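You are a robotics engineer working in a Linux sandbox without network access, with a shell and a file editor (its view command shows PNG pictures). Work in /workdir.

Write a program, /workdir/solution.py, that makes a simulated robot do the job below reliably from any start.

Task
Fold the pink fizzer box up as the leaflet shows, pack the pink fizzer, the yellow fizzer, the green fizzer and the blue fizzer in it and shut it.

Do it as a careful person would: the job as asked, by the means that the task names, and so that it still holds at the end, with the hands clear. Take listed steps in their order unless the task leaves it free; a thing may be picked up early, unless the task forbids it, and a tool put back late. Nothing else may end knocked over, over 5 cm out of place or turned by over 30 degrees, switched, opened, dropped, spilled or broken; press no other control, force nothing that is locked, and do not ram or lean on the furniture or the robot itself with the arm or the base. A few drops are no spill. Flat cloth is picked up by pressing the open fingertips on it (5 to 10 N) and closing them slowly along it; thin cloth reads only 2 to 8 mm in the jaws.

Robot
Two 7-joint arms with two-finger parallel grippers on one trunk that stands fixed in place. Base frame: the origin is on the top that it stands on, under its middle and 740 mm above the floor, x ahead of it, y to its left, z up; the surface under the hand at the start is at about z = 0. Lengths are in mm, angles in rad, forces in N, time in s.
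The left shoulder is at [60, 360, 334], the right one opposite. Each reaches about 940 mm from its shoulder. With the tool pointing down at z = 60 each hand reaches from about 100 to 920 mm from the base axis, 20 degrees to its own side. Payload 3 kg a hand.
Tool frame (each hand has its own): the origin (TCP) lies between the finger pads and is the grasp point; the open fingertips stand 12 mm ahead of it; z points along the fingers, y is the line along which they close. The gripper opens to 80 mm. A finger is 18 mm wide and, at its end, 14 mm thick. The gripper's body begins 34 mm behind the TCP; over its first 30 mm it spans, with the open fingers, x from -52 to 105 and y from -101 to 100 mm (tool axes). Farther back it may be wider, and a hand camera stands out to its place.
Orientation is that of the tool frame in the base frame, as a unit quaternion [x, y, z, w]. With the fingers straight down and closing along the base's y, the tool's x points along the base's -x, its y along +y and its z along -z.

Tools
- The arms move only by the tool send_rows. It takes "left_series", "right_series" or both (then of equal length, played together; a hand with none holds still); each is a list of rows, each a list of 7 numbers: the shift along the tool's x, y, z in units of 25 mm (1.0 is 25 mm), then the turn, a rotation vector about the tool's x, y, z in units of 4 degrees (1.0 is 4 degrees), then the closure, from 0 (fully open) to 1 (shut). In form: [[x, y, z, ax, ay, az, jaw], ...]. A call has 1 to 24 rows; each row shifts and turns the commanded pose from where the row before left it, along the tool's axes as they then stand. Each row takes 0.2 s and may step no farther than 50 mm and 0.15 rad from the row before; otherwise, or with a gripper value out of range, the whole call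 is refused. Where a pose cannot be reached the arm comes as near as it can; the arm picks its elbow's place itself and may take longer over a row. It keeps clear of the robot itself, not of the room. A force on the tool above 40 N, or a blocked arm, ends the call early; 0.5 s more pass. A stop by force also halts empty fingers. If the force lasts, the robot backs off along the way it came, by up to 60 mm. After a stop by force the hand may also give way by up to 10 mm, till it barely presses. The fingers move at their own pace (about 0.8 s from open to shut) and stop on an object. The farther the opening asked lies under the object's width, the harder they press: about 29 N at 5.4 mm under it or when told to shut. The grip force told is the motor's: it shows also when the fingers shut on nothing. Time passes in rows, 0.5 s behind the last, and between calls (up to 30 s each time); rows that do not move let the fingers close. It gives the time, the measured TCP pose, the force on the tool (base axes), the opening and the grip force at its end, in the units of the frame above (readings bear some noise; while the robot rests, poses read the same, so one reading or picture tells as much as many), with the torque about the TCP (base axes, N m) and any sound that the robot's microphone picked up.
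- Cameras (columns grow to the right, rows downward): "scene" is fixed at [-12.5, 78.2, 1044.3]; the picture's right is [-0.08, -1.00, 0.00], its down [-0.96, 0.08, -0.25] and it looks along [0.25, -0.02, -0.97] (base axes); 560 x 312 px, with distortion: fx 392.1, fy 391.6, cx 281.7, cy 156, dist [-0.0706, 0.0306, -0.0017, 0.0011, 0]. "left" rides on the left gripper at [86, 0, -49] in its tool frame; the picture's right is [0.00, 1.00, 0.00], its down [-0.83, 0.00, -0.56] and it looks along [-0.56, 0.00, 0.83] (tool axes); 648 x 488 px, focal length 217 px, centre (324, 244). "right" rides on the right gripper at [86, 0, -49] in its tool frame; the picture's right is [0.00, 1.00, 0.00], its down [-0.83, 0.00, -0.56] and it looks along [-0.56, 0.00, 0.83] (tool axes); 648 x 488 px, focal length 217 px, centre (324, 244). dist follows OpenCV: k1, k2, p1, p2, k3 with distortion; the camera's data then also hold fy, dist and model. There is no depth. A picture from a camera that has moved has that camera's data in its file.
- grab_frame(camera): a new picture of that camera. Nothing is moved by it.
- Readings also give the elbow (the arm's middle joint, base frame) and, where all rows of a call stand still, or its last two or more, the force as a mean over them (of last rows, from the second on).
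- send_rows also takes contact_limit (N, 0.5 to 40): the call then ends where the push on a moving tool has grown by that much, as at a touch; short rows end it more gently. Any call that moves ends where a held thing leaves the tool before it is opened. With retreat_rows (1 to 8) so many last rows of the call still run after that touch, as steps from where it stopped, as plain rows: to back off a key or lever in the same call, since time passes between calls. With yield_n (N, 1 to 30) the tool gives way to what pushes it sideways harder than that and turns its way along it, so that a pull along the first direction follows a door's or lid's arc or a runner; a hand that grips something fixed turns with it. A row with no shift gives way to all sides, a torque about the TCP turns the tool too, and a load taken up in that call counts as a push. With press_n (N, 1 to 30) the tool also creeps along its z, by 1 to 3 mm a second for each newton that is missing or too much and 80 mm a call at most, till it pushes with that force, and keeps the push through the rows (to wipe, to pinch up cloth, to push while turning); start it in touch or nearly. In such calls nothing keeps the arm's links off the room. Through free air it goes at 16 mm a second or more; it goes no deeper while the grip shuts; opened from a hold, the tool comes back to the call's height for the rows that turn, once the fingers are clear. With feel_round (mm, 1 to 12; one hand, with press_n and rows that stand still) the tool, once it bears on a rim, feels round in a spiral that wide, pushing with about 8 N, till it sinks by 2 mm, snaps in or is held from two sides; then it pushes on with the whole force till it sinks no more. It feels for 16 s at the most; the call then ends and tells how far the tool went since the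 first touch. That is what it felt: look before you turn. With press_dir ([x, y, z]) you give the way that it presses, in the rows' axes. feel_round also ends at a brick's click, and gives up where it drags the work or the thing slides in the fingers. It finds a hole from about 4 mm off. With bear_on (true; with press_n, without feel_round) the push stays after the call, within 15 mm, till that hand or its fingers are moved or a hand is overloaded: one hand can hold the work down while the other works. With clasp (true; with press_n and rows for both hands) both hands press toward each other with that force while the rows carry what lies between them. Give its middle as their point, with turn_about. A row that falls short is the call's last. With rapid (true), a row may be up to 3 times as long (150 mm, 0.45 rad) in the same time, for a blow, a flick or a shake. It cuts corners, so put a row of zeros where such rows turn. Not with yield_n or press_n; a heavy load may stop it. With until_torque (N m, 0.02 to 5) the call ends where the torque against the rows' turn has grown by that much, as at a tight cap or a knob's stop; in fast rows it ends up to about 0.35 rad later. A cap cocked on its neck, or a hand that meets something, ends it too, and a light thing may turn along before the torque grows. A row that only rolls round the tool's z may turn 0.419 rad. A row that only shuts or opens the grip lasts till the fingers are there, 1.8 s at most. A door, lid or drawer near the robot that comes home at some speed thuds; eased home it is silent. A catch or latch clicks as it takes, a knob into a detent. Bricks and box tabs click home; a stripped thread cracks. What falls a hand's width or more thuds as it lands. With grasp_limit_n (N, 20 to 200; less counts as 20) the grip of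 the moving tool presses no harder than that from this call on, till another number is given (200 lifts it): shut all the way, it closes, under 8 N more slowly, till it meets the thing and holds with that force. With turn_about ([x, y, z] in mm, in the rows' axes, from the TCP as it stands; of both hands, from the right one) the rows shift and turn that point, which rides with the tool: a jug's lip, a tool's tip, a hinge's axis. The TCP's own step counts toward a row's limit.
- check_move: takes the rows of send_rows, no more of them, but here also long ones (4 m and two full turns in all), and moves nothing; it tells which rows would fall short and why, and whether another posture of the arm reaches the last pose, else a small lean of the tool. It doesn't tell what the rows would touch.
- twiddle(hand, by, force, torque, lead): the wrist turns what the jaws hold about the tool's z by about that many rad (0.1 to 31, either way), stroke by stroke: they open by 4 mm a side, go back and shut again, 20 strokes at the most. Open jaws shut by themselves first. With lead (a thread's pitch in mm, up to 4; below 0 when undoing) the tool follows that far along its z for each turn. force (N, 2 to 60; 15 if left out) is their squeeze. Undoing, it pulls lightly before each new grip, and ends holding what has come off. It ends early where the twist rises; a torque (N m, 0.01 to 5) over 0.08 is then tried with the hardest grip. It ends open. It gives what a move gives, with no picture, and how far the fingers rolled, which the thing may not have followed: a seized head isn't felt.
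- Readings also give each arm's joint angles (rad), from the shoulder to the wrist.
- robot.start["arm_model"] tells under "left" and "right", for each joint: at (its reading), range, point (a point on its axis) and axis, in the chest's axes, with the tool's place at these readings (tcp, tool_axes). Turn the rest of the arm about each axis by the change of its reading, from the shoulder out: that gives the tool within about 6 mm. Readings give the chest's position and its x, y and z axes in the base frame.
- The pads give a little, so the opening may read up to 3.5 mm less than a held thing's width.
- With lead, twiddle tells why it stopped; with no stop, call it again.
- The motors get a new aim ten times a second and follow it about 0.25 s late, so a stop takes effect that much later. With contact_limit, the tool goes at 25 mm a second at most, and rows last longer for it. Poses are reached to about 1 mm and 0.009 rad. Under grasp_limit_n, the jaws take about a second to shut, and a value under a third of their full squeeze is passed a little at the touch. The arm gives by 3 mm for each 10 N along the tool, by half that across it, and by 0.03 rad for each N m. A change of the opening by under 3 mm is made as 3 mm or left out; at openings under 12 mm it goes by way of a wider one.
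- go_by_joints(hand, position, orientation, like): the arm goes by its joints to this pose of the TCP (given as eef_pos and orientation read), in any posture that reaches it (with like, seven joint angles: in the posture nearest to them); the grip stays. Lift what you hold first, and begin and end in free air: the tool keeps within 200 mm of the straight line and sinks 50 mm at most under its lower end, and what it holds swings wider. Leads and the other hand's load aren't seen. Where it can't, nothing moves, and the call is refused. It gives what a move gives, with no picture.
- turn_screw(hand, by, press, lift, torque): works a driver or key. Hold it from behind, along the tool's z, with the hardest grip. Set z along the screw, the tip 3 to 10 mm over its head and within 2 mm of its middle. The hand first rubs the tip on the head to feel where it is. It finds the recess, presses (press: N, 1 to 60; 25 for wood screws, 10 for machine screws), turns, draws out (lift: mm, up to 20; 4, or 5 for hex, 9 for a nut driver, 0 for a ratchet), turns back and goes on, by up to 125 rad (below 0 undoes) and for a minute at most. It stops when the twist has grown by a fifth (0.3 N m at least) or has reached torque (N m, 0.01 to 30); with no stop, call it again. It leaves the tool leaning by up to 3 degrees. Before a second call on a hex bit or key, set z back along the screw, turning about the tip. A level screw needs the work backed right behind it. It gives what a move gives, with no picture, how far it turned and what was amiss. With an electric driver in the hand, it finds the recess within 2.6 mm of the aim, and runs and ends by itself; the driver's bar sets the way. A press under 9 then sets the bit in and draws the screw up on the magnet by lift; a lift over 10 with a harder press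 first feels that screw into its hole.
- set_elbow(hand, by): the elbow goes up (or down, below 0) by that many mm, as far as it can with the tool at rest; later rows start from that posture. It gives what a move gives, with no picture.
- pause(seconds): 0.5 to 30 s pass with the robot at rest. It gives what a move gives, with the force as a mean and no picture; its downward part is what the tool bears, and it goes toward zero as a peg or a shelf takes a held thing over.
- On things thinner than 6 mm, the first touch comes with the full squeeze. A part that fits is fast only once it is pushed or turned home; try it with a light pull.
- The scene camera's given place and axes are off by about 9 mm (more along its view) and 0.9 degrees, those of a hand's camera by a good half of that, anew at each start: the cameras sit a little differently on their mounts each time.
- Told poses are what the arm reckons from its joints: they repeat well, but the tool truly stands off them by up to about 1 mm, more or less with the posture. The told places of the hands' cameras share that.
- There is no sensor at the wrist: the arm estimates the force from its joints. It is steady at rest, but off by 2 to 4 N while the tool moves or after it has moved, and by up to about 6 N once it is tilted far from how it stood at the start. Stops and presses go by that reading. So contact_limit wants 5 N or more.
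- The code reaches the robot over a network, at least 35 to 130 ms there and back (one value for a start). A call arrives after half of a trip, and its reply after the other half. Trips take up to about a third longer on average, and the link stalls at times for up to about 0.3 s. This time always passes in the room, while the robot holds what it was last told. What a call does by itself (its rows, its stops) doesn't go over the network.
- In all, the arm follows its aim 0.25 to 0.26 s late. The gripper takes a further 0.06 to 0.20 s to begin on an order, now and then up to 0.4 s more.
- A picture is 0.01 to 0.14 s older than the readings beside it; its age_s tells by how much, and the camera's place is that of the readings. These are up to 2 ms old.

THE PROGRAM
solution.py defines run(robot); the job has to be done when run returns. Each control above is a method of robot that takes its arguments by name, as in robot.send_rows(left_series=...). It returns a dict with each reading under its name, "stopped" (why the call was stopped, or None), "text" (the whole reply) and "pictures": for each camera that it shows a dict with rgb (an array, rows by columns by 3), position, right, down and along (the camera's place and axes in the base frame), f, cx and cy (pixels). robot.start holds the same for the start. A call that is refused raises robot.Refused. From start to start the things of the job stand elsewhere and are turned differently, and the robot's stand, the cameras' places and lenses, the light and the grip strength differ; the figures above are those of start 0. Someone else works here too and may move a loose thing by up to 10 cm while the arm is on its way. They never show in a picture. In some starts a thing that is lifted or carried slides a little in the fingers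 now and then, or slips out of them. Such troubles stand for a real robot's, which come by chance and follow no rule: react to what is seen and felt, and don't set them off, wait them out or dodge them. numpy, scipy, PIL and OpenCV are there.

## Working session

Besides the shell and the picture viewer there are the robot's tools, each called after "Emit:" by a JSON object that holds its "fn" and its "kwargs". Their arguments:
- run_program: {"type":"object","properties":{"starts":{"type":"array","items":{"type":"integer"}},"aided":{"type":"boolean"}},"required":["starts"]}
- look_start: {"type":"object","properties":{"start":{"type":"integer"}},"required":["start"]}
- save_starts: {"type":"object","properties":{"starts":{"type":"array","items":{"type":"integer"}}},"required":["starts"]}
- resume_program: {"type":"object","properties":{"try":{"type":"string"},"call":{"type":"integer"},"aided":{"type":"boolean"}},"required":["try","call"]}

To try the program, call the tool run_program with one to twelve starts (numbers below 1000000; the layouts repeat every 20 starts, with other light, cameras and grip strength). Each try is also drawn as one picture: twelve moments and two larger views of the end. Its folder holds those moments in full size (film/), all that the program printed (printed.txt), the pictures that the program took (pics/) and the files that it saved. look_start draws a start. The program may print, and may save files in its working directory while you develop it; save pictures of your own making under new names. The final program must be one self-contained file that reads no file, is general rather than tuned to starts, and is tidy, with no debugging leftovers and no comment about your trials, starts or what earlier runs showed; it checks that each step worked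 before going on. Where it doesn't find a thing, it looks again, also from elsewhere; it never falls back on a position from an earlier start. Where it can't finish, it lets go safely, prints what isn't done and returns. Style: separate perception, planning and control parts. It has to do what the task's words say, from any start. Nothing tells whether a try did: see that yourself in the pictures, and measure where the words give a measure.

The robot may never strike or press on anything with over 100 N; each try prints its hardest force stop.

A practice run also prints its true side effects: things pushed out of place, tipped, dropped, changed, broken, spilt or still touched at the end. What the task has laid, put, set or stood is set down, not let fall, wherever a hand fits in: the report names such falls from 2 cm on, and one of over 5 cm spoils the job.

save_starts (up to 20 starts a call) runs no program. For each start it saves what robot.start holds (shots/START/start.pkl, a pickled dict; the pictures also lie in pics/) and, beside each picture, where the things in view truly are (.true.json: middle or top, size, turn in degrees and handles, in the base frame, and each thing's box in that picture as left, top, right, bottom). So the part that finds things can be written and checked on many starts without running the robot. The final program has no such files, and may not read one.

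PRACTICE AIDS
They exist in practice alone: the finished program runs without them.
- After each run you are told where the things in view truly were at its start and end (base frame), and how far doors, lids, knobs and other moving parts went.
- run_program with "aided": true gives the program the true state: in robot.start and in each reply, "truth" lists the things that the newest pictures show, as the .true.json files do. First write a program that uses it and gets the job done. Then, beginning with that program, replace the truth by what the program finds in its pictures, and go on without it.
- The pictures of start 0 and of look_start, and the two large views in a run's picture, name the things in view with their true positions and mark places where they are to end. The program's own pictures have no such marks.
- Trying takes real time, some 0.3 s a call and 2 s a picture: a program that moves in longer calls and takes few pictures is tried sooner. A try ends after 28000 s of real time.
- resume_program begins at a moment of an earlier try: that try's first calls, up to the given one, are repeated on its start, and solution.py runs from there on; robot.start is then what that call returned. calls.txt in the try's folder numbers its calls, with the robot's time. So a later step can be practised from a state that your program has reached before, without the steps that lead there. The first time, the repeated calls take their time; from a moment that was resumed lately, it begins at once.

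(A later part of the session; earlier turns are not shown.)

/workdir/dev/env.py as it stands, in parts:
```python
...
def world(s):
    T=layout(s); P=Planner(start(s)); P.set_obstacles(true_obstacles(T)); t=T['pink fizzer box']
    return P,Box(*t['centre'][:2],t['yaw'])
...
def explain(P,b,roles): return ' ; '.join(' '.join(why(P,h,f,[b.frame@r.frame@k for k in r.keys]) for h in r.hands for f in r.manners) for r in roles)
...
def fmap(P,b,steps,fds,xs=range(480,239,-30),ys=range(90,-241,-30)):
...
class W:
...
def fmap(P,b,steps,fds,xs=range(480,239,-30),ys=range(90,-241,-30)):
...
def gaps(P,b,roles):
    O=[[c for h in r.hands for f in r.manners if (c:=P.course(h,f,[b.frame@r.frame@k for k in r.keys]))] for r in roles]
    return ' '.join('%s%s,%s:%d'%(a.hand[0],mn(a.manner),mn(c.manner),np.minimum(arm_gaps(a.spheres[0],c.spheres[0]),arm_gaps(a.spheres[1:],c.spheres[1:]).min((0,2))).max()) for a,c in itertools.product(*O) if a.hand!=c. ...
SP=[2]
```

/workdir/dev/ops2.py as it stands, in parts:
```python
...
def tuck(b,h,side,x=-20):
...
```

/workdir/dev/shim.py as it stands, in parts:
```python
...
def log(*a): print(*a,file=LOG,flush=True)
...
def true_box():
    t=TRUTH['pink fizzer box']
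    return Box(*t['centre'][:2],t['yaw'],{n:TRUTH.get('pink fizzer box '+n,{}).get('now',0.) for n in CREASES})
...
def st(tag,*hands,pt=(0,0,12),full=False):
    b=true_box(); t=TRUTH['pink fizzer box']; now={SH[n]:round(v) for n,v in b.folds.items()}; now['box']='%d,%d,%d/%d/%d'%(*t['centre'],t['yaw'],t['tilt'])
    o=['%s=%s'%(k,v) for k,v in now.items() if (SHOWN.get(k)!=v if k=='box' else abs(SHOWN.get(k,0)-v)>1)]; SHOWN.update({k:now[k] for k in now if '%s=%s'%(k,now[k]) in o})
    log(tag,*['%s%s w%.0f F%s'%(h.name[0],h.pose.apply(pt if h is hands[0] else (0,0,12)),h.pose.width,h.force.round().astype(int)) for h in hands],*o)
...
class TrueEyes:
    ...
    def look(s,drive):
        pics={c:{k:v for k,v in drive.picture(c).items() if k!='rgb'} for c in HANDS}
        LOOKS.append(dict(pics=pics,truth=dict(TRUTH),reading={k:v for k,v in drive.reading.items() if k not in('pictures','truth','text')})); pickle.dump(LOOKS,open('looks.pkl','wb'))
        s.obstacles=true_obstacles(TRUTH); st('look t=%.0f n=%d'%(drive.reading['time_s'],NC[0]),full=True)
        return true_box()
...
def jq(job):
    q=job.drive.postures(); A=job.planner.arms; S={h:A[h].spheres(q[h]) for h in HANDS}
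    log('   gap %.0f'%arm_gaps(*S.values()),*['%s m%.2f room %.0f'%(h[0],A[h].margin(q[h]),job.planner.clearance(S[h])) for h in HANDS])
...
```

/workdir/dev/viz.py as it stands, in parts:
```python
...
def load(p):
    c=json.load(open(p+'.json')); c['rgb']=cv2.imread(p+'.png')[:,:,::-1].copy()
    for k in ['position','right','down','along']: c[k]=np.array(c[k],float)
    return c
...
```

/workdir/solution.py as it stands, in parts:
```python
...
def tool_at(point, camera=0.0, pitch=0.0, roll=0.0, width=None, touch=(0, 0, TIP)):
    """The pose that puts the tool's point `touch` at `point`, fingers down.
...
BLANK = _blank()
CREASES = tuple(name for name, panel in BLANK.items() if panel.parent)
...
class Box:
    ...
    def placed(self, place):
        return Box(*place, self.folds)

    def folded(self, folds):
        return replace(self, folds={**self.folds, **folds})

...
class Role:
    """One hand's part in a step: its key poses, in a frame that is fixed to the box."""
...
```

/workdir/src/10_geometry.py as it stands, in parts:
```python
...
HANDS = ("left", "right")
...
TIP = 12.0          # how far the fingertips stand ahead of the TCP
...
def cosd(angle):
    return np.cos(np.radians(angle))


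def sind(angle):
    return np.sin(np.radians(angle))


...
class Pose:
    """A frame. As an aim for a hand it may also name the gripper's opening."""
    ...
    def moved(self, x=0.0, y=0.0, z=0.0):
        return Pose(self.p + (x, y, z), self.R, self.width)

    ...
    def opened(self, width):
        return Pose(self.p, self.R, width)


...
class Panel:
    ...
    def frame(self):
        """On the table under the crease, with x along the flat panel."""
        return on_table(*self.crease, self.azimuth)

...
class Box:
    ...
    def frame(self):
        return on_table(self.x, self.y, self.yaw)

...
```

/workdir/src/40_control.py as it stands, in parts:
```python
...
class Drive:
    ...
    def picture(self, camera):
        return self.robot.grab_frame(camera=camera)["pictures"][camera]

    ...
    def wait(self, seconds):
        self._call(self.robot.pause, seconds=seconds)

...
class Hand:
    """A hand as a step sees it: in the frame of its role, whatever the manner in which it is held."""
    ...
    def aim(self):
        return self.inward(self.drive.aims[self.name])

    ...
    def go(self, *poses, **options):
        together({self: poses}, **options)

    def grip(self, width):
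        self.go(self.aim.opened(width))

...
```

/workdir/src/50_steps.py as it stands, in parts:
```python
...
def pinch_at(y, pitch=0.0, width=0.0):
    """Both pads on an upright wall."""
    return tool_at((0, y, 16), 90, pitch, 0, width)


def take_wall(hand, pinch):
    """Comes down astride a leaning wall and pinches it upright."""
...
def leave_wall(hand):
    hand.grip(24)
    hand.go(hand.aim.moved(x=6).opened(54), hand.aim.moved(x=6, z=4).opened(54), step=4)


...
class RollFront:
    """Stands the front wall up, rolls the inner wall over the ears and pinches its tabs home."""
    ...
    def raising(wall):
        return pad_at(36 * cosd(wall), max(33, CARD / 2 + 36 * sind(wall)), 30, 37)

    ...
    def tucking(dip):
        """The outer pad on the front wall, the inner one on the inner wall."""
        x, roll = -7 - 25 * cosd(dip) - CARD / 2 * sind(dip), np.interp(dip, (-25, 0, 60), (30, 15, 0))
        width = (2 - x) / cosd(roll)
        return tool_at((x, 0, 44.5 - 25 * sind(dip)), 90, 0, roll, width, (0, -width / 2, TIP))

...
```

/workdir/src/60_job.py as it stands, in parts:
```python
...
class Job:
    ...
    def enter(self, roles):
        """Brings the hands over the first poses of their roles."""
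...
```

View /workdir/start0/pics/000_scene.png

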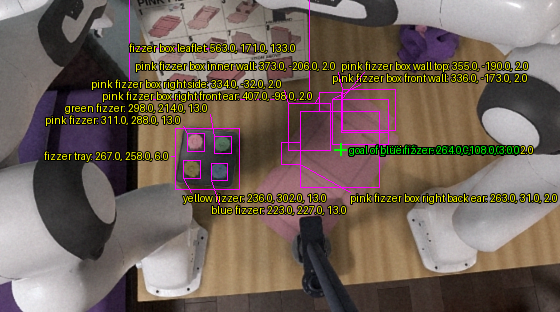

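```bash
cd /workdir && python3 - <<'E'
import cv2,numpy as np
ims=[]
for f in ['289_left','290_right']:
    m=cv2.imread(f'runs/061_start13/pics/{f}.png')[::-1,::-1]
    ims.append(m)
cv2.imwrite('w/a.png',np.hstack(ims))
E
python3 - <<'E'
import json
T=json.load(open('/workdir/shots/13/pics/000_scene.true.json')) if __import__('os').path.exists('/workdir/shots/13/pics/000_scene.true.json') else None
import glob
print(glob.glob('/workdir/shots/13/**',recursive=True))
if T:
    for t in (T if isinstance(T,list) else T.get('things',T)):
        if 'box' in t['name'] and ('wall' in t['name'] or t['name']=='pink fizzer box' or 'right front' in t['name'] or 'right side' in t['name']): print(t)
E
```

```text
['/workdir/shots/13/', '/workdir/shots/13/start.pkl', '/workdir/shots/13/pics', '/workdir/shots/13/pics/000_scene.png', '/workdir/shots/13/pics/000_left.json', '/workdir/shots/13/pics/000_left.png', '/workdir/shots/13/pics/000_scene.json', '/workdir/shots/13/pics/000_scene.true.json', '/workdir/shots/13/pics/000_right.true.json', '/workdir/shots/13/pics/000_right.png', '/workdir/shots/13/pics/000_left.true.json', '/workdir/shots/13/pics/000_right.json']
{'name': 'pink fizzer box', 'centre': [327.0, -59.0, 2.0], 'size': [163.0, 148.0, 3.0], 'yaw': 171.0, 'tilt': 0, 'foot_top_z': [0.0, 3.0], 'box': [294, 129, 360, 199]}
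{'name': 'pink fizzer box inner wall', 'centre': [349.0, 84.0, 2.0], 'handles': [[351.0, 97.0, 2.0]], 'moves': 'turns', 'axis': [0.99, -0.15, 0.0], 'pivot': [345.0, 63.0, 2.0], 'now': 0.0, 'shut_open': [90.0, 0.0], 'box': [263, 123, 293, 178]}
{'name': 'pink fizzer box wall top', 'centre': [345.0, 60.0, 2.0], 'moves': 'turns', 'axis': [0.99, -0.15, 0.0], 'pivot': [344.0, 56.0, 2.0], 'now': -0.0, 'shut_open': [90.0, 0.0], 'box': [278, 126, 295, 178]}
{'name': 'pink fizzer box front wall', 'centre': [341.0, 35.0, 2.0], 'moves': 'turns', 'axis': [0.99, -0.15, 0.0], 'pivot': [338.0, 14.0, 2.0], 'now': -0.0, 'shut_open': [90.0, 0.0], 'box': [279, 125, 310, 184]}
{'name': 'pink fizzer box right front ear', 'centre': [240.0, 53.0, 2.0], 'handles': [[247.0, 73.0, 2.0]], 'moves': 'turns', 'axis': [0.99, -0.15, 0.0], 'pivot': [235.0, 26.0, 2.0], 'now': -0.0, 'shut_open': [90.0, 0.0], 'box': [272, 179, 295, 198]}
{'name': 'pink fizzer box back wall', 'centre': [312.0, -154.0, 2.0], 'moves': 'turns', 'axis': [-0.99, 0.15, 0.0], 'pivot': [316.0, -133.0, 2.0], 'now': -0.0, 'shut_open': [90.0, 0.0], 'box': [346, 144, 375, 203]}
```

View /workdir/w/a.png

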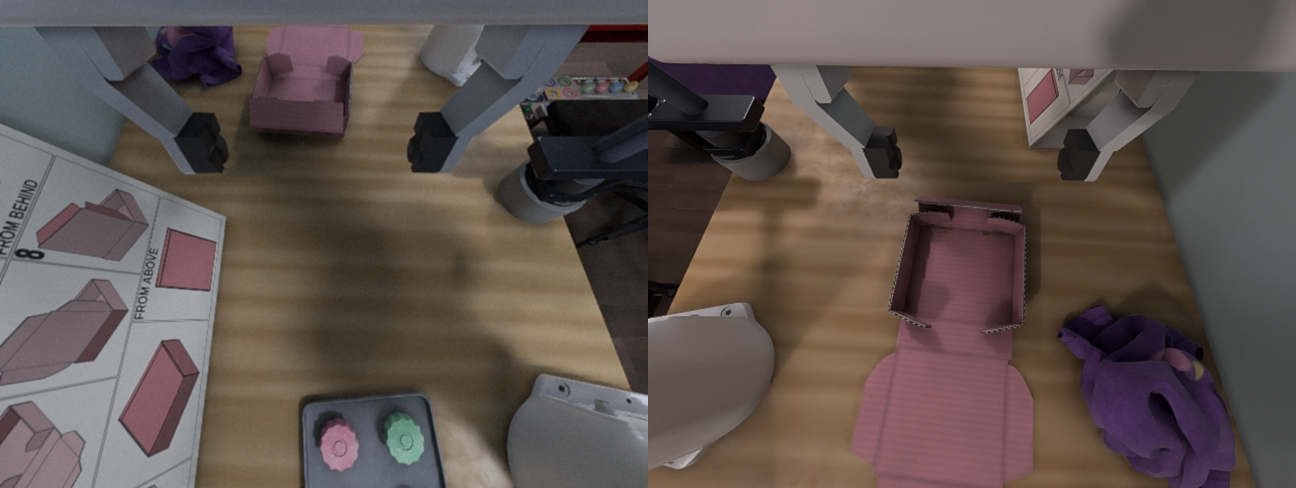

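```bash
cd /workdir && awk '/^class RaiseFront/,/^def lid_point/' runs/061_start13/solution.py; cat dev/f2.py; sed -n 218,226p runs/061_start13/calls.txt | cut -c1-150
```

```text
class RaiseFront:
    """One hand tilts the blank by a side, so that the other gets under the front's edge."""

    title = "raising the front wall"
    STRIP, LIFT = 92.0, 24.0
    STATIONS = [(335, -170, 180)]

    def __init__(self, word):
        self.side, self.sign = f"{word} side", 1 if word == "right" else -1

    def done(self, box):
        return box.folds["front wall"] > 14

    def under(self, angle):
        return flanks_at(self.STRIP * cosd(angle) - 8, max(9.5, self.STRIP * sind(angle) - 9),
                         20, 10).moved(y=52 * self.sign)

    def roles(self, box):
        return [Role(BLANK["front wall"].frame, [self.under(0).moved(x=20), self.under(70)]),
                Role(BLANK[self.side].frame, [pinch_at(45 * self.sign, 8 * self.sign)])]

    def play(self, box, worker, holder):
        pinch = self.roles(box)[1].keys[0]
        take_wall(holder, pinch)
        st('  pinched', holder)  # DEV
        together({holder: [pinch.moved(z=self.LIFT)], worker: [self.under(0).moved(x=22, z=12)]},
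                 step=12)
        worker.go(self.under(0).moved(x=18), self.under(0), step=4)
        st('  under', worker, holder)  # DEV
        together({holder: [pinch], worker: [self.under(20)]}, step=4)
        st('  lowered', worker, holder)  # DEV
        worker.go(*[self.under(angle) for angle in range(20, 71, 5)])
        st('  raised', worker, holder)  # DEV
        worker.go(*[self.under(angle).moved(x=10) for angle in range(70, 19, -10)])
        leave_wall(holder)


class RollFront:
    """Stands the front wall up, rolls the inner wall over the ears and pinches its tabs home."""

    title = "rolling the front wall over"
    STRIP = 92.0
    STATIONS = [(340, -170, 180)]

    def done(self, box):
        return min(box.folds[name] for name in ("front wall", "wall top", "inner wall")) > 70

    def raising(self, angle):
        height = CARD / 2 + self.STRIP * sind(angle)
        return back_at(self.STRIP * cosd(angle) - 2, max(14, height - 10), 20,
                       np.interp(angle, (45, 85), (0, 44)))

    @staticmethod
    def tipping(angle):
        radius = np.interp(angle, (20, 75), (41, 36))
        return back_at(-radius * sind(angle), 45 + radius * cosd(angle), 20, 44)

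    @staticmethod
    def tucking(angle):
        x, roll = -7 - 25 * cosd(angle) - CARD / 2 * sind(angle), np.interp(angle, (0, 60), (15, 0))
        width = (2 - x) / cosd(roll)
        return tool_at((x, 0, 44.5 - 25 * sind(angle)), 90, 0, roll, width, (0, -width / 2, TIP))

    def roles(self, box):
        start = min(box.folds["front wall"], 80)
        return [Role(BLANK["front wall"].frame,
                     [self.raising(start).moved(x=16), self.tucking(0), self.tucking(60)]),
                ON_LID]

    def play(self, box, worker, holder):
        start = min(box.folds["front wall"], 80)
        holder.press(*ON_LID.keys, 22)
        worker.go(self.raising(start).moved(x=16, z=10), self.raising(start).moved(x=12), step=12)
        worker.go(*[self.raising(angle) for angle in np.arange(start, 100, 4)], step=8)
        st('  raised', worker, holder)  # DEV
        for part in np.array_split(np.arange(20, 76, 5), 2):  # DEV
            worker.go(*[self.tipping(angle) for angle in part], step=5)
            st('  tip%d' % part[-1], worker)  # DEV
        for part in np.array_split(np.arange(0, 91, 7.5), 4):  # DEV
            worker.go(*[self.tucking(angle) for angle in part], step=3)
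            st('  tuck%d' % part[-1], worker)  # DEV
        worker.grip(0)
        st('  shut', worker)  # DEV
        worker.grip(30)
        st('  open', worker)  # DEV


def lid_point(back_wall, slope, radius):
def run(robot):
    job=Job(robot); job.look(); s=FoldAgainstStop('left side','right side'); box=job.box
    worker,stop=job.enter(s.roles(box))
    above, place = s.roles(box)[1].keys
    together({worker: [s.folding(68).moved(x=22,z=30),s.folding(68).moved(x=22)], stop: [above,above]}, step=20)
    stop.go(place.moved(x=12, z=1.5), place.moved(z=1), step=3)
    for dwell,extra in((0,0),(0,0),(3,0),(15,0),(0,8),(0,16)):
        worker.go(*[s.folding(a) for a in np.linspace(70,137,10)],s.folding(137).moved(x=-extra*.5,z=-extra*.85),step=6)
        st('max d%d e%d'%(dwell,extra),worker,pt=(0,20,12))
        if dwell: job.drive._call(robot.pause,seconds=dwell); st('  held',worker,pt=(0,20,12))
        worker.go(*[s.folding(a).moved(x=10) for a in range(130,60,-10)]); st('  rest')
        job.drive._call(robot.pause,seconds=3); st('  later')
218 422.3 s send_rows
219 424.9 s go_by_joints
220 427.5 s go_by_joints
221 427.6 s grab_frame
222 427.7 s grab_frame
223 430.0 s go_by_joints
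224 432.0 s go_by_joints
225 433.6 s send_rows
226 434.8 s send_rows
```

```bash
cd /workdir && python3 - <<'E'
import re
s=open('src/50_steps.py').read(); o=open('runs/061_start13/solution.py').read()
a,b=s.index('class RaiseFront'),s.index('def lid_point'); c,d=o.index('class RaiseFront'),o.index('def lid_point')
open('src/50_steps.py','w').write(s[:a]+o[c:d]+s[b:])
E
cat > dev/t.py <<'E'
exec(open('/workdir/dev/env.py').read())
P,b=world(13)
b=b.folded({n:(78 if 'side' in n else 73) for n in CREASES if 'side' in n or 'ear' in n}).folded({'front wall':24})
class R2(RollFront):
    def __init__(s,lean): s.lean=lean
    def roles(s,box): return [super().roles(box)[0],Role(BLANK['back wall'].frame,[tool_at((8,0,47),0,s.lean,0,80),tool_at((-5,0,38),0,s.lean,0,80)])]
SP[0]=1
for l in (0,10,15,25):
    c=b.placed((387,-208,175)); print(l,gaps(P,c,R2(l).roles(c)),explain(P,c,R2(l).roles(c)))
fmap(P,b,[W(R2(0)),W(R2(15)),W(R2(25))],[70,85,100,115])
E
python3 dev/t.py
```

```text
0 la,a:-19 la,c:-64 lc,a:-19 lc,c:-64 ok4 ok2 ok1 ok1 ; ok3 ok7 ok4 ok1
10 la,a:-7 lc,a:-7 ok4 ok2 ok1 ok1 ; ok3 ok7 ok2 q4
15 la,a:-2 lc,a:-2 ok4 ok2 ok1 ok1 ; ok2 ok6 ok1 q4
25  ok4 ok2 ok1 ok1 ; q7 reach1 q4 q4
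480 ............ ............ ............ ............
450 ............ ............ ............ ............
420 .......00000 ............ ............ ............
390 .......00000 444440000..0 00000....... ..00........
360 ..0000000000 000000000000 000000...... 0000........
330 4000000..... 000000000000 000000000000 00000.......
300 000000...... 000000000000 000000000000 00000000....
270 .000........ 000000...... 000000000000 000000000000
240 .000........ 00000....... 000000000000 .00000000000
```

```bash
cd /workdir && cat > dev/t.py <<'E'
exec(open('/workdir/dev/env.py').read())
P,b=world(13)
b=b.folded({n:(78 if 'side' in n else 73) for n in CREASES if 'side' in n or 'ear' in n}).folded({'front wall':24})
class R2(RollFront):
    def __init__(s,word,off=45,lean=8): s.side,s.sign,s.off,s.lean=word+' side',1 if word=='right' else -1,off,lean
    def roles(s,box):
        r=super().roles(box)[0]; r.frame=r.frame@Pose((0,s.off*s.sign,0))
        return [r,Role(BLANK[s.side].frame, [pinch_at(45 * s.sign, s.lean * s.sign)])]
SP[0]=1
for w in HANDS:
  for off in (45,-45):
    c=b.placed((387,-208,175)); R=R2(w,off).roles(c); print(w,off,(R[0].frame).p,gaps(P,c,R),explain(P,c,R))
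fmap(P,b,[W(R2('left',45)),W(R2('right',45)),W(R2('left',-45)),W(R2('right',-45))],[70,85,100,115])
E
python3 dev/t.py
```

```text
left 45 [-45. -74.   0.] la,a:-19 la,c:-4 lc,a:-19 lc,c:-4 ok2 ok1 ok7 ok7 ; ok6 ok1 ok5 ok8
left -45 [ 45. -74.   0.] la,a:-26 la,c:20 lc,a:-26 lc,c:20 ok3 ok3 ok6 ok6 ; ok6 ok1 ok5 ok8
right 45 [ 45. -74.   0.]  ok3 ok3 ok6 ok6 ; ok5 ok6 q4 q4
right -45 [-45. -74.   0.]  ok2 ok1 ok7 ok7 ; ok5 ok6 q4 q4
480 ............ ............ ............ ............
450 ............ ............ ............ ............
420 .......44400 ............ ............ ............
390 .......44444 88888c444..4 00888....... ..00........
360 ..4444444444 888800044444 000000...... 0000........
330 8888444..... 008800000444 000000000044 00000.......
300 888800...... 000000000000 000000000004 00000000....
270 .800........ 000000...... 000000000000 000000000000
240 .000........ 00000....... 000000000000 .00000000000
```

```bash
cd /workdir && cat > dev/f2.py <<'E'
def run(robot):
    job=Job(robot); job.look(); s=RollFront(); box=job.box
    r=s.roles(box)[0]; r.frame=r.frame@Pose((0,55,0)); pinch=pinch_at(-45,-8)
    worker,holder=job.enter([r,Role(BLANK['left side'].frame,[pinch])]); jq(job)
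    take_wall(holder,pinch); start=24
    worker.go(s.raising(start).moved(x=16, z=10), s.raising(start).moved(x=12), step=12)
    worker.go(*[s.raising(angle) for angle in np.arange(start, 100, 4)], step=8)
    st('  raised', worker, holder)
    for part in np.array_split(np.arange(20, 91, 5), 5):
        worker.go(*[s.tipping(angle) for angle in part], step=5)
        st('  tip%d' % part[-1], worker)
    job.drive.wait(4); st('  dwell',worker); jq(job)
    for part in np.array_split(np.arange(0, 91, 7.5), 4):
        worker.go(*[s.tucking(angle) for angle in part], step=3)
        st('  tuck%d' % part[-1], worker)
    worker.grip(0); st('  shut', worker)
    worker.grip(30); st('  open', worker)
    leave_wall(holder); job.look()
E
sh dev/mk f2
```

```text
(no output)
```

Emit:
{"fn": "resume_program", "kwargs": {"try": "061_start13", "call": 222, "aided": true}}

```text
start 13: the program crashed; ended at 461 s after 19 calls; force stops 0; side effects: fizzer box front is still touched; fizzer box inner is still touched; fizzer box left side is still touched; picture: runs/063_start13/film.png
truly, at the start (base frame, mm): pink fizzer box middle [327.0, -59.0, 2.0], turned 171.0 degrees; pink fizzer middle [332.0, 333.0, 13.0], turned 94.0 degrees; pink fizzer box inside top [327.0, -61.0, 3.0], turned 171.0 degrees; yellow fizzer middle [327.0, 409.0, 13.0], turned 94.0 degrees; green fizzer middle [256.0, 328.0, 13.0], turned 94.0 degrees; blue fizzer middle [251.0, 404.0, 13.0], turned 94.0 degrees; fizzer box leaflet middle [599.0, 249.0, 133.0], turned -88.0 degrees; pink fizzer box left front ear middle [443.0, 22.0, 2.0], turned to -0.0 degrees (shut 90.0, open 0.0); pink fizzer box left side middle [429.0, -75.0, 2.0], turned to 0.0 degrees (shut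 90.0, open 0.0); pink fizzer box inner wall middle [349.0, 84.0, 2.0], turned to 0.0 degrees (shut 90.0, open 0.0); pink fizzer box wall top middle [345.0, 60.0, 2.0], turned to -0.0 degrees (shut 90.0, open 0.0); pink fizzer box front wall middle [341.0, 35.0, 2.0], turned to -0.0 degrees (shut 90.0, open 0.0); fizzer tray middle [292.0, 368.0, 6.0], turned 94.0 degrees; pink fizzer box left back ear middle [414.0, -169.0, 2.0], turned to 0.0 degrees (shut 90.0, open 0.0); pink fizzer box right front ear middle [240.0, 53.0, 2.0], turned to -0.0 degrees (shut 90.0, open 0.0); pink fizzer box back wall middle [312.0, -154.0, 2.0], turned to -0.0 degrees (shut 90.0, open 0.0)
truly, at the end (base frame, mm): pink fizzer box middle [388.0, -209.0, 2.0], turned 175.0 degrees; pink fizzer middle [332.0, 333.0, 13.0], turned 94.0 degrees; pink fizzer box inside top [388.0, -211.0, 3.0], turned 175.0 degrees; yellow fizzer middle [327.0, 409.0, 13.0], turned 94.0 degrees; green fizzer middle [256.0, 328.0, 13.0], turned 94.0 degrees; blue fizzer middle [251.0, 404.0, 13.0], turned 94.0 degrees; pink fizzer box right front ear middle [340.0, -134.0, 23.0], turned to 89.8 degrees (shut 90.0, open 0.0); pink fizzer box left back ear middle [439.0, -291.0, 23.0], turned to 74.0 degrees (shut 90.0, open 0.0); pink fizzer box left side middle [469.0, -216.0, 23.0], turned to 90.0 degrees (shut 90.0, open 0.0); pink fizzer box wall top middle [394.0, -139.0, 44.0], turned to 97.8 degrees (shut 90.0, open 0.0); pink fizzer box inner wall middle [393.0, -152.0, 25.0], turned to 52.8 degrees (shut 90.0, open 0.0); pink fizzer box front wall middle [394.0, -135.0, 23.0], turned to 90.4 degrees (shut 90.0, open 0.0); pink fizzer box right side middle [307.0, -202.0, 23.0], turned to 90.0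 degrees (shut 90.0, open 0.0); pink fizzer box back wall middle [380.0, -304.0, 2.0], turned to 0.0 degrees (shut 90.0, open 0.0); pink fizzer box left front ear middle [448.0, -143.0, 23.0], turned to 89.8 degrees (shut 90.0, open 0.0); pink fizzer box right back ear middle [323.0, -282.0, 23.0], turned to 72.6 degrees (shut 90.0, open 0.0)
truly, parts that move: pink fizzer box left front ear turns from 90 (shut) to 0 (open) degrees: -0 at the start, -0 to 89.8 on the way, 89.8 at the end; pink fizzer box left side turns from 90 (shut) to 0 (open) degrees: 0 at the start, 0 to 90 on the way, 90 at the end; pink fizzer box inner wall turns from 90 (shut) to 0 (open) degrees: 0 at the start, 0 to 52.8 on the way, 52.8 at the end; pink fizzer box wall top turns from 90 (shut) to 0 (open) degrees: -0 at the start, -0 to 98.4 on the way, 97.8 at the end; pink fizzer box front wall turns from 90 (shut) to 0 (open) degrees: -0 at the start, -0 to 90.4 on the way, 90.4 at the end; pink fizzer box left back ear turns from 90 (shut) to 0 (open) degrees: 0 at the start, 0 to 74 on the way, 74 at the end; pink fizzer box right front ear turns from 90 (shut) to 0 (open) degrees: -0 at the start, -0 to 101.2 on the way, 89.8 at the end; pink fizzer box back wall turns from 90 (shut) to 0 (open) degrees: -0 at the start, -0.1 to 0.8 on the way, 0 at the end
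Traceback (most recent call last):
  File "solution.py", line 1266, in run
    worker.go(*[s.tucking(angle) for angle in part], step=3)
    ~~~~~~~~~^^^^^^^^^^^^^^^^^^^^^^^^^^^^^^^^^^^^^^^^^^^^^^^
  File "solution.py", line 670, in go
    together({self: poses}, **options)
    ~~~~~~~~^^^^^^^^^^^^^^^^^^^^^^^^^^
  File "solution.py", line 688, in together
    drive.move({hand.name: [hand.outward(pose) for pose in poses]
    ~~~~~~~~~~^^^^^^^^^^^^^^^^^^^^^^^^^^^^^^^^^^^^^^^^^^^^^^^^^^^
  File "solution.py", line 614, in move
    self._call(self.robot.send_rows, **options,
    ~~~~~~~~~~^^^^^^^^^^^^^^^^^^^^^^^^^^^^^^^^^
  File "solution.py", line 1218, in call
    try: _call(s,control,**kw)
         ~~~~~^^^^^^^^^^^^^^^^
  File "solution.py", line 639, in _call
    raise Halted(reason)
<run_path>.Halted: stopped in row 3 (left hand): the held thing left the tool; the commanded pose is now the measured one
```

```bash
cd /workdir && sh dev/lg
```

```text
look t=428 n=2 fw=24 wt=16 Rs=73 RFe=72 RBe=73 Ls=82 LFe=74 LBe=74 box=387,-208,2/175/0
   gap 93 l m0.18 room 97 r m0.41 room 75
  raised l[22.5 -0.1 70.2] w43 F[ 2  1 -3] r[ -0.2 -45.2  15.5] w3 F[-1 -1  1] fw=82 wt=27 iw=6 RFe=87 Ls=90 LFe=89 box=388,-210,2/176/0
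  tip30 l[13.9  0.2 67.9] w43 F[2 0 0] fw=87 wt=29 RFe=91 box=387,-210,2/176/0
  tip45 l[ 6.4  0.3 61.2] w43 F[1 0 3] fw=90 wt=35 iw=10 RFe=98
  tip60 l[ 0.2  0.1 53.3] w44 F[1 2 3] wt=48 iw=12 Rs=77 RFe=101
  tip75 l[-2.2  0.1 45.1] w44 F[-1  1  6] fw=88 wt=65 Rs=82
  tip90 l[-3.1  0.1 34.8] w43 F[-1  0  3] wt=93 Rs=90 RFe=92
  dwell l[-2.8  0.1 34.5] w43 F[-1  0  3] wt=95 iw=9 box=387,-210,2/175/0
   gap 43 l m0.31 room 35 r m0.51 room 33
  tuck22 l[-15.1  -0.1  34.2] w32 F[1 2 3] fw=90 wt=98 iw=11 RFe=90 box=388,-209,2/175/0
  tuck45 l[-13.   -0.   29.6] w28 F[1 0 7] iw=28
   HALT stopped in row 3 (left hand): the held thing left the tool; the commanded pose is now the 
```

```bash
cd /workdir && python3 - <<'E'
s=open('dev/f2.py').read()
s=s.replace("""        worker.go(*[s.tucking(angle) for angle in part], step=3)
""","""        with suppress(Halted): worker.go(*[s.tucking(angle) for angle in part], step=3)
""").replace("job.drive.wait(4); st('  dwell',worker); jq(job)","").replace("    worker.grip(0); st('  shut', worker)","""    with suppress(Halted): worker.go(s.tucking(90).opened(0))
    st('  shut', worker)
    with suppress(Halted): worker.grip(0)
    st('  shut', worker)""").replace("np.array_split(np.arange(20, 91, 5), 5)","np.array_split(np.arange(20, 91, 5), 1)")
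open('dev/f2.py','w').write(s)
E
sh dev/mk f2
```

```text
(no output)
```

Emit:
{"fn": "resume_program", "kwargs": {"try": "061_start13", "call": 222, "aided": true}}

```text
start 13: the program ran to its end; ended at 475 s after 27 calls; force stops 0; side effects: none; picture: runs/064_start13/film.png
truly, at the start (base frame, mm): pink fizzer box middle [327.0, -59.0, 2.0], turned 171.0 degrees; pink fizzer middle [332.0, 333.0, 13.0], turned 94.0 degrees; pink fizzer box inside top [327.0, -61.0, 3.0], turned 171.0 degrees; yellow fizzer middle [327.0, 409.0, 13.0], turned 94.0 degrees; green fizzer middle [256.0, 328.0, 13.0], turned 94.0 degrees; blue fizzer middle [251.0, 404.0, 13.0], turned 94.0 degrees; fizzer box leaflet middle [599.0, 249.0, 133.0], turned -88.0 degrees; pink fizzer box left front ear middle [443.0, 22.0, 2.0], turned to -0.0 degrees (shut 90.0, open 0.0); pink fizzer box left side middle [429.0, -75.0, 2.0], turned to 0.0 degrees (shut 90.0, open 0.0); pink fizzer box inner wall middle [349.0, 84.0, 2.0], turned to 0.0 degrees (shut 90.0, open 0.0); pink fizzer box wall top middle [345.0, 60.0, 2.0], turned to -0.0 degrees (shut 90.0, open 0.0); pink fizzer box front wall middle [341.0, 35.0, 2.0], turned to -0.0 degrees (shut 90.0, open 0.0); fizzer tray middle [292.0, 368.0, 6.0], turned 94.0 degrees; pink fizzer box left back ear middle [414.0, -169.0, 2.0], turned to 0.0 degrees (shut 90.0, open 0.0); pink fizzer box right front ear middle [240.0, 53.0, 2.0], turned to -0.0 degrees (shut 90.0, open 0.0); pink fizzer box back wall middle [312.0, -154.0, 2.0], turned to -0.0 degrees (shut 90.0, open 0.0)
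truly, at the end (base frame, mm): pink fizzer box middle [387.0, -204.0, 2.0], turned 175.0 degrees; pink fizzer middle [332.0, 333.0, 13.0], turned 94.0 degrees; pink fizzer box inside top [387.0, -206.0, 3.0], turned 175.0 degrees; green fizzer middle [256.0, 328.0, 13.0], turned 94.0 degrees; pink fizzer box inner wall middle [394.0, -122.0, 54.0], turned to 36.5 degrees (shut 90.0, open 0.0); pink fizzer box left side middle [471.0, -211.0, 23.0], turned to 82.1 degrees (shut 90.0, open 0.0); pink fizzer box left back ear middle [442.0, -286.0, 26.0], turned to 73.9 degrees (shut 90.0, open 0.0); pink fizzer box wall top middle [395.0, -104.0, 38.0], turned to 55.2 degrees (shut 90.0, open 0.0); pink fizzer box left front ear middle [451.0, -134.0, 27.0], turned to 80.7 degrees (shut 90.0, open 0.0); pink fizzer box right back ear middle [320.0, -277.0, 26.0], turned to 72.5 degrees (shut 90.0, open 0.0); pink fizzer box right side middle [303.0, -197.0, 23.0], turned to 81.5 degrees (shut 90.0, open 0.0); pink fizzer box right front ear middle [335.0, -124.0, 27.0], turned to 80.3 degrees (shut 90.0, open 0.0); pink fizzer box front wall middle [394.0, -117.0, 18.0], turned to 50.7 degrees (shut 90.0, open 0.0); pink fizzer box back wall middle [380.0, -300.0, 2.0], turned to 0.0 degrees (shut 90.0, open 0.0); pink fizzer box lid middle [372.0, -390.0, 2.0], turned to -0.1 degrees (shut 90.0, open 0.0); fizzer box leaflet middle [599.0, 249.0, 133.0], turned -88.0 degrees
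truly, parts that move: pink fizzer box left front ear turns from 90 (shut) to 0 (open) degrees: -0 at the start, -0 to 89.8 on the way, 80.7 at the end; pink fizzer box left side turns from 90 (shut) to 0 (open) degrees: 0 at the start, 0 to 90 on the way, 82.1 at the end; pink fizzer box inner wall turns from 90 (shut) to 0 (open) degrees: 0 at the start, 0 to 65 on the way, 36.5 at the end; pink fizzer box wall top turns from 90 (shut) to 0 (open) degrees: -0 at the start, -0 to 98.4 on the way, 55.2 at the end; pink fizzer box front wall turns from 90 (shut) to 0 (open) degrees: -0 at the start, -0 to 90.4 on the way, 50.7 at the end; pink fizzer box left back ear turns from 90 (shut) to 0 (open) degrees: 0 at the start, 0 to 74 on the way, 73.9 at the end; pink fizzer box right front ear turns from 90 (shut) to 0 (open) degrees: -0 at the start, -0 to 91.8 on the way, 80.3 at the end; pink fizzer box back wall turns from 90 (shut) to 0 (open) degrees: -0 at the start, -0.1 to 2.5 on the way, 0 at the end
```

```bash
cd /workdir && sh dev/lg
```

```text
look t=428 n=2 fw=24 wt=16 Rs=73 RFe=72 RBe=73 Ls=82 LFe=74 LBe=74 box=387,-208,2/175/0
   gap 91 l m0.18 room 97 r m0.41 room 76
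  raised l[22.4  0.3 70. ] w43 F[ 2  2 -2] r[  0.4 -45.   15.4] w3 F[-2 -1 -1] fw=83 wt=27 iw=5 RFe=87 Ls=90 LFe=89 box=388,-209,2/175/0
  tip90 l[-3.3 -0.4 34.6] w43 F[1 2 3] fw=87 wt=93 iw=11 Rs=90 RFe=92
  tuck22 l[-14.7  -0.2  34.3] w32 F[-1 -1  3] fw=90 wt=97 RFe=90
  tuck45 l[-13.2  -0.2  29.7] w28 F[0 0 8] iw=26
   HALT stopped in row 3 (left hand): the held thing left the tool; the commanded pose is now the 
  tuck67 l[-9.2 -0.7 26.7] w21 F[-3  0  1] iw=50 box=389,-209,2/175/0
  tuck90 l[-6.9 -0.7 26.4] w16 F[-5  3 15] wt=94 iw=65 box=389,-209,1/175/0
  shut l[-6.9 -0.7 26.4] w16 F[-5  2 15]
  shut l[-6.9 -0.7 26.4] w16 F[-5  2 15]
  open l[-8.  -0.5 27.5] w31 F[-2  0 -1] fw=87 wt=84 iw=54 box=389,-208,2/175/0
   HALT out of reach
   ! left hand: row 2 (row 2: the arm would meet the other arm; short by 21.0 mm and 0.0 rad)
   ! right hand: row 2 (row 2: the arm would meet the other arm; short by 13.0 mm and 0.0 rad)
look t=474 n=27 fw=51 wt=55 iw=36 Rs=82 RFe=80 Ls=82 LFe=81 box=387,-204,2/175/0
```

```bash
cd /workdir && python3 - <<'E'
s=open('dev/f2.py').read()
a=s.index("    for part in np.array_split(np.arange(0, 91, 7.5), 4)")
s=s[:a]+'''    def tuck(dip):
        r=np.interp(dip,(0,30),(30,37)); x,roll=-7-r*cosd(dip)-1.5*sind(dip),np.interp(dip,(0,45),(15,0)); w=(2-x)/cosd(roll)
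        return tool_at((x,0,44.5-r*sind(dip)),90,0,roll,w,(0,-w/2,TIP))
    for part in ((15,22,30),(37,45),(50,55)):
        with suppress(Halted): worker.go(*[tuck(a) for a in part], step=4)
        st('  tuck%d' % part[-1], worker)
    for w in (26,20,14,8,0):
        with suppress(Halted): worker.go(*[tool_at((1.5-max(w,10)/2,0,13),90,width=w)]*3,step=3)
        st('  w%d'%w, worker)
    with suppress(Halted): worker.go(worker.aim.moved(z=-5),step=1.5)
    st('  down', worker)
    worker.grip(30); st('  open', worker)
    worker.go(worker.aim.moved(z=50)); st('  up',worker); job.drive.picture('right')
    leave_wall(holder); job.look()
'''
open('dev/f2.py','w').write(s)
E
sh dev/mk f2
```

```text
(no output)
```

Emit:
{"fn": "resume_program", "kwargs": {"try": "061_start13", "call": 222, "aided": true}}

```text
start 13: the program crashed; ended at 470 s after 28 calls; force stops 0; side effects: none; picture: runs/065_start13/film.png
truly, at the start (base frame, mm): pink fizzer box middle [327.0, -59.0, 2.0], turned 171.0 degrees; pink fizzer middle [332.0, 333.0, 13.0], turned 94.0 degrees; pink fizzer box inside top [327.0, -61.0, 3.0], turned 171.0 degrees; yellow fizzer middle [327.0, 409.0, 13.0], turned 94.0 degrees; green fizzer middle [256.0, 328.0, 13.0], turned 94.0 degrees; blue fizzer middle [251.0, 404.0, 13.0], turned 94.0 degrees; fizzer box leaflet middle [599.0, 249.0, 133.0], turned -88.0 degrees; pink fizzer box left front ear middle [443.0, 22.0, 2.0], turned to -0.0 degrees (shut 90.0, open 0.0); pink fizzer box left side middle [429.0, -75.0, 2.0], turned to 0.0 degrees (shut 90.0, open 0.0); pink fizzer box inner wall middle [349.0, 84.0, 2.0], turned to 0.0 degrees (shut 90.0, open 0.0); pink fizzer box wall top middle [345.0, 60.0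, 2.0], turned to -0.0 degrees (shut 90.0, open 0.0); pink fizzer box front wall middle [341.0, 35.0, 2.0], turned to -0.0 degrees (shut 90.0, open 0.0); fizzer tray middle [292.0, 368.0, 6.0], turned 94.0 degrees; pink fizzer box left back ear middle [414.0, -169.0, 2.0], turned to 0.0 degrees (shut 90.0, open 0.0); pink fizzer box right front ear middle [240.0, 53.0, 2.0], turned to -0.0 degrees (shut 90.0, open 0.0); pink fizzer box back wall middle [312.0, -154.0, 2.0], turned to -0.0 degrees (shut 90.0, open 0.0)
truly, at the end (base frame, mm): pink fizzer box middle [388.0, -209.0, 2.0], turned 175.0 degrees; pink fizzer middle [332.0, 333.0, 13.0], turned 94.0 degrees; pink fizzer box inside top [388.0, -210.0, 3.0], turned 175.0 degrees; yellow fizzer middle [327.0, 409.0, 13.0], turned 94.0 degrees; green fizzer middle [256.0, 328.0, 13.0], turned 94.0 degrees; blue fizzer middle [251.0, 404.0, 13.0], turned 94.0 degrees; pink fizzer box wall top middle [395.0, -138.0, 45.0], turned to 76.0 degrees (shut 90.0, open 0.0); pink fizzer box right front ear middle [340.0, -133.0, 24.0], turned to 89.5 degrees (shut 90.0, open 0.0); pink fizzer box inner wall middle [394.0, -142.0, 25.0], turned to 102.8 degrees (shut 90.0, open 0.0); pink fizzer box left back ear middle [439.0, -291.0, 23.0], turned to 74.0 degrees (shut 90.0, open 0.0); pink fizzer box front wall middle [395.0, -135.0, 23.0], turned to 89.5 degrees (shut 90.0, open 0.0); pink fizzer box left side middle [469.0, -216.0, 23.0], turned to 90.0 degrees (shut 90.0, open 0.0); pink fizzer box right side middle [306.0, -201.0, 23.0], turned to 88.3 degrees (shut 90.0, open 0.0); pink fizzer box left front ear middle [449.0, -143.0, 23.0], turned to 89.6 degrees (shut 90.0, open 0.0); pink fizzer box back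 wall middle [380.0, -304.0, 2.0], turned to -0.0 degrees (shut 90.0, open 0.0); pink fizzer box right back ear middle [323.0, -281.0, 24.0], turned to 72.5 degrees (shut 90.0, open 0.0)
truly, parts that move: pink fizzer box left front ear turns from 90 (shut) to 0 (open) degrees: -0 at the start, -0 to 90.1 on the way, 89.6 at the end; pink fizzer box left side turns from 90 (shut) to 0 (open) degrees: 0 at the start, 0 to 90.3 on the way, 90 at the end; pink fizzer box inner wall turns from 90 (shut) to 0 (open) degrees: 0 at the start, 0 to 107.8 on the way, 102.8 at the end; pink fizzer box wall top turns from 90 (shut) to 0 (open) degrees: -0 at the start, -0 to 98.3 on the way, 76 at the end; pink fizzer box front wall turns from 90 (shut) to 0 (open) degrees: -0 at the start, -0 to 90.6 on the way, 89.5 at the end; pink fizzer box left back ear turns from 90 (shut) to 0 (open) degrees: 0 at the start, 0 to 74 on the way, 74 at the end; pink fizzer box right front ear turns from 90 (shut) to 0 (open) degrees: -0 at the start, -0 to 90.1 on the way, 89.5 at the end; pink fizzer box back wall turns from 90 (shut) to 0 (open) degrees: -0 at the start, -0.2 to 0.1 on the way, -0 at the end
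Traceback (most recent call last):
  File "solution.py", line 1278, in run
    leave_wall(holder); job.look()
                        ~~~~~~~~^^
  File "solution.py", line 1162, in look
    self.travel({hand: (WATCH[hand], self.planner.watching[hand]) for hand in HANDS})
    ~~~~~~~~~~~^^^^^^^^^^^^^^^^^^^^^^^^^^^^^^^^^^^^^^^^^^^^^^^^^^^^^^^^^^^^^^^^^^^^^^
  File "solution.py", line 1149, in travel
    self.drive.by_joints(*move)
    ~~~~~~~~~~~~~~~~~~~~^^^^^^^
  File "solution.py", line 620, in by_joints
    self._call(self.robot.go_by_joints, hand=hand, position=pose.p.tolist(),
    ~~~~~~~~~~^^^^^^^^^^^^^^^^^^^^^^^^^^^^^^^^^^^^^^^^^^^^^^^^^^^^^^^^^^^^^^
  File "solution.py", line 1218, in call
    try: _call(s,control,**kw)
         ~~~~~^^^^^^^^^^^^^^^^
  File "solution.py", line 639, in _call
    raise Halted(reason)
<run_path>.Halted: refused: it found no way there; nothing moved
```

```bash
cd /workdir && sh dev/lg
```

```text
look t=428 n=2 fw=24 wt=16 Rs=73 RFe=72 RBe=73 Ls=82 LFe=74 LBe=74 box=387,-208,2/175/0
   gap 91 l m0.17 room inf r m0.41 room 75
  raised l[22.9  0.1 70.3] w43 F[ 2  1 -3] r[ -0.  -45.   15.3] w3 F[-2 -2  0] fw=82 wt=27 iw=6 RFe=87 Ls=90 LFe=89 box=388,-209,2/175/0
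  tip90 l[-3.1  0.1 34.5] w43 F[1 1 2] fw=87 wt=94 iw=10 Rs=89 RFe=89
  tuck30 l[-19.6  -0.2  26.3] w43 F[ 0 -1  4] fw=91 wt=98 iw=18
  tuck45 l[-16.9   0.2  19.9] w36 F[-1  0  5] iw=34
  tuck55 l[-14.6  -0.   16.1] w29 F[0 1 5] iw=46 box=388,-210,2/175/0
  w26 l[-12.4   0.2  13.5] w26 F[-1  2  1] iw=53 box=388,-209,2/175/0
  w20 l[-9.4  0.2 13.5] w22 F[-2  0  0] wt=94 iw=64 box=388,-209,1/175/0
  w14 l[-6.1  0.1 14.1] w16 F[-2 -1  0] wt=78 iw=89 box=388,-208,1/175/0
  w8 l[-4.1  0.3 14.4] w9 F[-1  1  4] wt=72 iw=108 box=388,-209,2/175/0
  w0 l[-4.   0.3 14.4] w9 F[0 1 4]
  down l[-4.1  0.3 14.3] w9 F[ 3  4 17]
  open l[-3.4  0.7 14.4] w30 F[ 0  0 -2] wt=75 iw=104
  up l[-3.9  0.2 57.7] w30 F[ 0  1 -2]
   HALT out of reach
   ! left hand: row 2 (row 2: the arm would meet the other arm; short by 20.0 mm and 0.0 rad)
   ! right hand: row 2 (row 2: the arm would meet the other arm; short by 13.0 mm and 0.0 rad)
   HALT refused: it found no way there; nothing moved
   ! left hand: row 2 (row 2: the arm would meet the other arm; short by 20.0 mm and 0.0 rad)
   ! right hand: row 2 (row 2: the arm would meet the other arm; short by 13.0 mm and 0.0 rad)
```

```bash
cd /workdir && tail -12 runs/065_start13/calls.txt; cat > dev/f3.py <<'E'
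def run(robot):
    job=Job(robot); d=job.drive; d.picture('right'); box=true_box()
    worker=Hand(d,'left',box.frame@BLANK['front wall'].frame@Pose((0,55,0)),Pose())
    d.aims['right']=d.aims['right'].opened(0)
    st('start',worker)
    p=tool_at((-8,0,46),90,width=0)
    worker.go(p.moved(z=14),p.moved(z=14))
    for z in (1,-2,-5,-8,-10):
        with suppress(Halted): worker.go(p.moved(z=z),step=2)
        st('z%d'%z,worker); log([k for k in d.reading if not k.startswith(('left','right','chest'))],'click' in d.reading['text'])
    worker.go(p.moved(z=14)); st('up',worker); d.picture('left'); d.picture('right')
E
sh dev/mk f3
```

```text
238 455.2 s send_rows
239 457.1 s send_rows
240 458.3 s send_rows
241 460.1 s send_rows
242 461.5 s send_rows
243 463.3 s send_rows
244 464.3 s send_rows
245 464.4 s grab_frame
246 465.4 s send_rows
247 466.6 s send_rows
248 467.5 s send_rows
249 469.5 s send_rows
```

Emit:
{"fn": "resume_program", "kwargs": {"try": "065_start13", "call": 245, "aided": true}}

```text
start 13: the program crashed; ended at 469 s after 2 calls; force stops 0; side effects: fizzer box left side is still touched; picture: runs/066_start13/film.png
truly, at the start (base frame, mm): pink fizzer box middle [327.0, -59.0, 2.0], turned 171.0 degrees; pink fizzer middle [332.0, 333.0, 13.0], turned 94.0 degrees; pink fizzer box inside top [327.0, -61.0, 3.0], turned 171.0 degrees; yellow fizzer middle [327.0, 409.0, 13.0], turned 94.0 degrees; green fizzer middle [256.0, 328.0, 13.0], turned 94.0 degrees; blue fizzer middle [251.0, 404.0, 13.0], turned 94.0 degrees; fizzer box leaflet middle [599.0, 249.0, 133.0], turned -88.0 degrees; pink fizzer box left front ear middle [443.0, 22.0, 2.0], turned to -0.0 degrees (shut 90.0, open 0.0); pink fizzer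 box left side middle [429.0, -75.0, 2.0], turned to 0.0 degrees (shut 90.0, open 0.0); pink fizzer box inner wall middle [349.0, 84.0, 2.0], turned to 0.0 degrees (shut 90.0, open 0.0); pink fizzer box wall top middle [345.0, 60.0, 2.0], turned to -0.0 degrees (shut 90.0, open 0.0); pink fizzer box front wall middle [341.0, 35.0, 2.0], turned to -0.0 degrees (shut 90.0, open 0.0); fizzer tray middle [292.0, 368.0, 6.0], turned 94.0 degrees; pink fizzer box left back ear middle [414.0, -169.0, 2.0], turned to 0.0 degrees (shut 90.0, open 0.0); pink fizzer box right front ear middle [240.0, 53.0, 2.0], turned to -0.0 degrees (shut 90.0, open 0.0); pink fizzer box back wall middle [312.0, -154.0, 2.0], turned to -0.0 degrees (shut 90.0, open 0.0)
truly, at the end (base frame, mm): pink fizzer box middle [388.0, -209.0, 2.0], turned 175.0 degrees; pink fizzer middle [332.0, 333.0, 13.0], turned 94.0 degrees; pink fizzer box inside top [388.0, -210.0, 3.0], turned 175.0 degrees; yellow fizzer middle [327.0, 409.0, 13.0], turned 94.0 degrees; green fizzer middle [256.0, 328.0, 13.0], turned 94.0 degrees; blue fizzer middle [251.0, 404.0, 13.0], turned 94.0 degrees; pink fizzer box left back ear middle [439.0, -291.0, 23.0], turned to 74.0 degrees (shut 90.0, open 0.0); pink fizzer box left side middle [469.0, -216.0, 23.0], turned to 90.1 degrees (shut 90.0, open 0.0); pink fizzer box right front ear middle [340.0, -133.0, 24.0], turned to 89.5 degrees (shut 90.0, open 0.0); pink fizzer box wall top middle [395.0, -138.0, 45.0], turned to 77.1 degrees (shut 90.0, open 0.0); pink fizzer box inner wall middle [394.0, -142.0, 25.0], turned to 101.7 degrees (shut 90.0, open 0.0); pink fizzer box front wall middle [395.0, -135.0, 23.0], turned to 89.5 degrees (shut 90.0, open 0.0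); pink fizzer box right side middle [307.0, -201.0, 23.0], turned to 88.4 degrees (shut 90.0, open 0.0); pink fizzer box back wall middle [380.0, -304.0, 2.0], turned to -0.0 degrees (shut 90.0, open 0.0); pink fizzer box left front ear middle [449.0, -143.0, 23.0], turned to 89.6 degrees (shut 90.0, open 0.0); pink fizzer box right back ear middle [323.0, -281.0, 24.0], turned to 72.5 degrees (shut 90.0, open 0.0)
truly, parts that move: pink fizzer box left front ear turns from 90 (shut) to 0 (open) degrees: -0 at the start, -0 to 90.1 on the way, 89.6 at the end; pink fizzer box left side turns from 90 (shut) to 0 (open) degrees: 0 at the start, 0 to 90.3 on the way, 90.1 at the end; pink fizzer box inner wall turns from 90 (shut) to 0 (open) degrees: 0 at the start, 0 to 107.8 on the way, 101.7 at the end; pink fizzer box wall top turns from 90 (shut) to 0 (open) degrees: -0 at the start, -0 to 98.3 on the way, 77.1 at the end; pink fizzer box front wall turns from 90 (shut) to 0 (open) degrees: -0 at the start, -0 to 90.6 on the way, 89.5 at the end; pink fizzer box left back ear turns from 90 (shut) to 0 (open) degrees: 0 at the start, 0 to 74 on the way, 74 at the end; pink fizzer box right front ear turns from 90 (shut) to 0 (open) degrees: -0 at the start, -0 to 90.1 on the way, 89.5 at the end; pink fizzer box back wall turns from 90 (shut) to 0 (open) degrees: -0 at the start, -0.2 to 0.1 on the way, -0 at the end
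Traceback (most recent call last):
  File "solution.py", line 1259, in run
    worker.go(p.moved(z=14),p.moved(z=14))
    ~~~~~~~~~^^^^^^^^^^^^^^^^^^^^^^^^^^^^^
  File "solution.py", line 670, in go
    together({self: poses}, **options)
    ~~~~~~~~^^^^^^^^^^^^^^^^^^^^^^^^^^
  File "solution.py", line 688, in together
    drive.move({hand.name: [hand.outward(pose) for pose in poses]
    ~~~~~~~~~~^^^^^^^^^^^^^^^^^^^^^^^^^^^^^^^^^^^^^^^^^^^^^^^^^^^
  File "solution.py", line 614, in move
    self._call(self.robot.send_rows, **options,
    ~~~~~~~~~~^^^^^^^^^^^^^^^^^^^^^^^^^^^^^^^^^
  File "solution.py", line 1218, in call
    try: _call(s,control,**kw)
         ~~~~~^^^^^^^^^^^^^^^^
  File "solution.py", line 639, in _call
    raise Halted(reason)
<run_path>.Halted: out of reach
```

```bash
cd /workdir && sh dev/lg; ls runs/066*/pics
```

```text
start l[-2.8  1.3 57.4] w30 F[ 0  0 -2] fw=90 wt=76 iw=103 Rs=88 RFe=90 RBe=72 Ls=90 LFe=90 LBe=74 box=388,-209,2/175/0
   HALT out of reach
   ! left hand: row 18 (row 18: the arm would meet the other arm; short by 0.0 mm and 0.087 rad)
295_right.json
295_right.png
296_right.json
296_right.png
```

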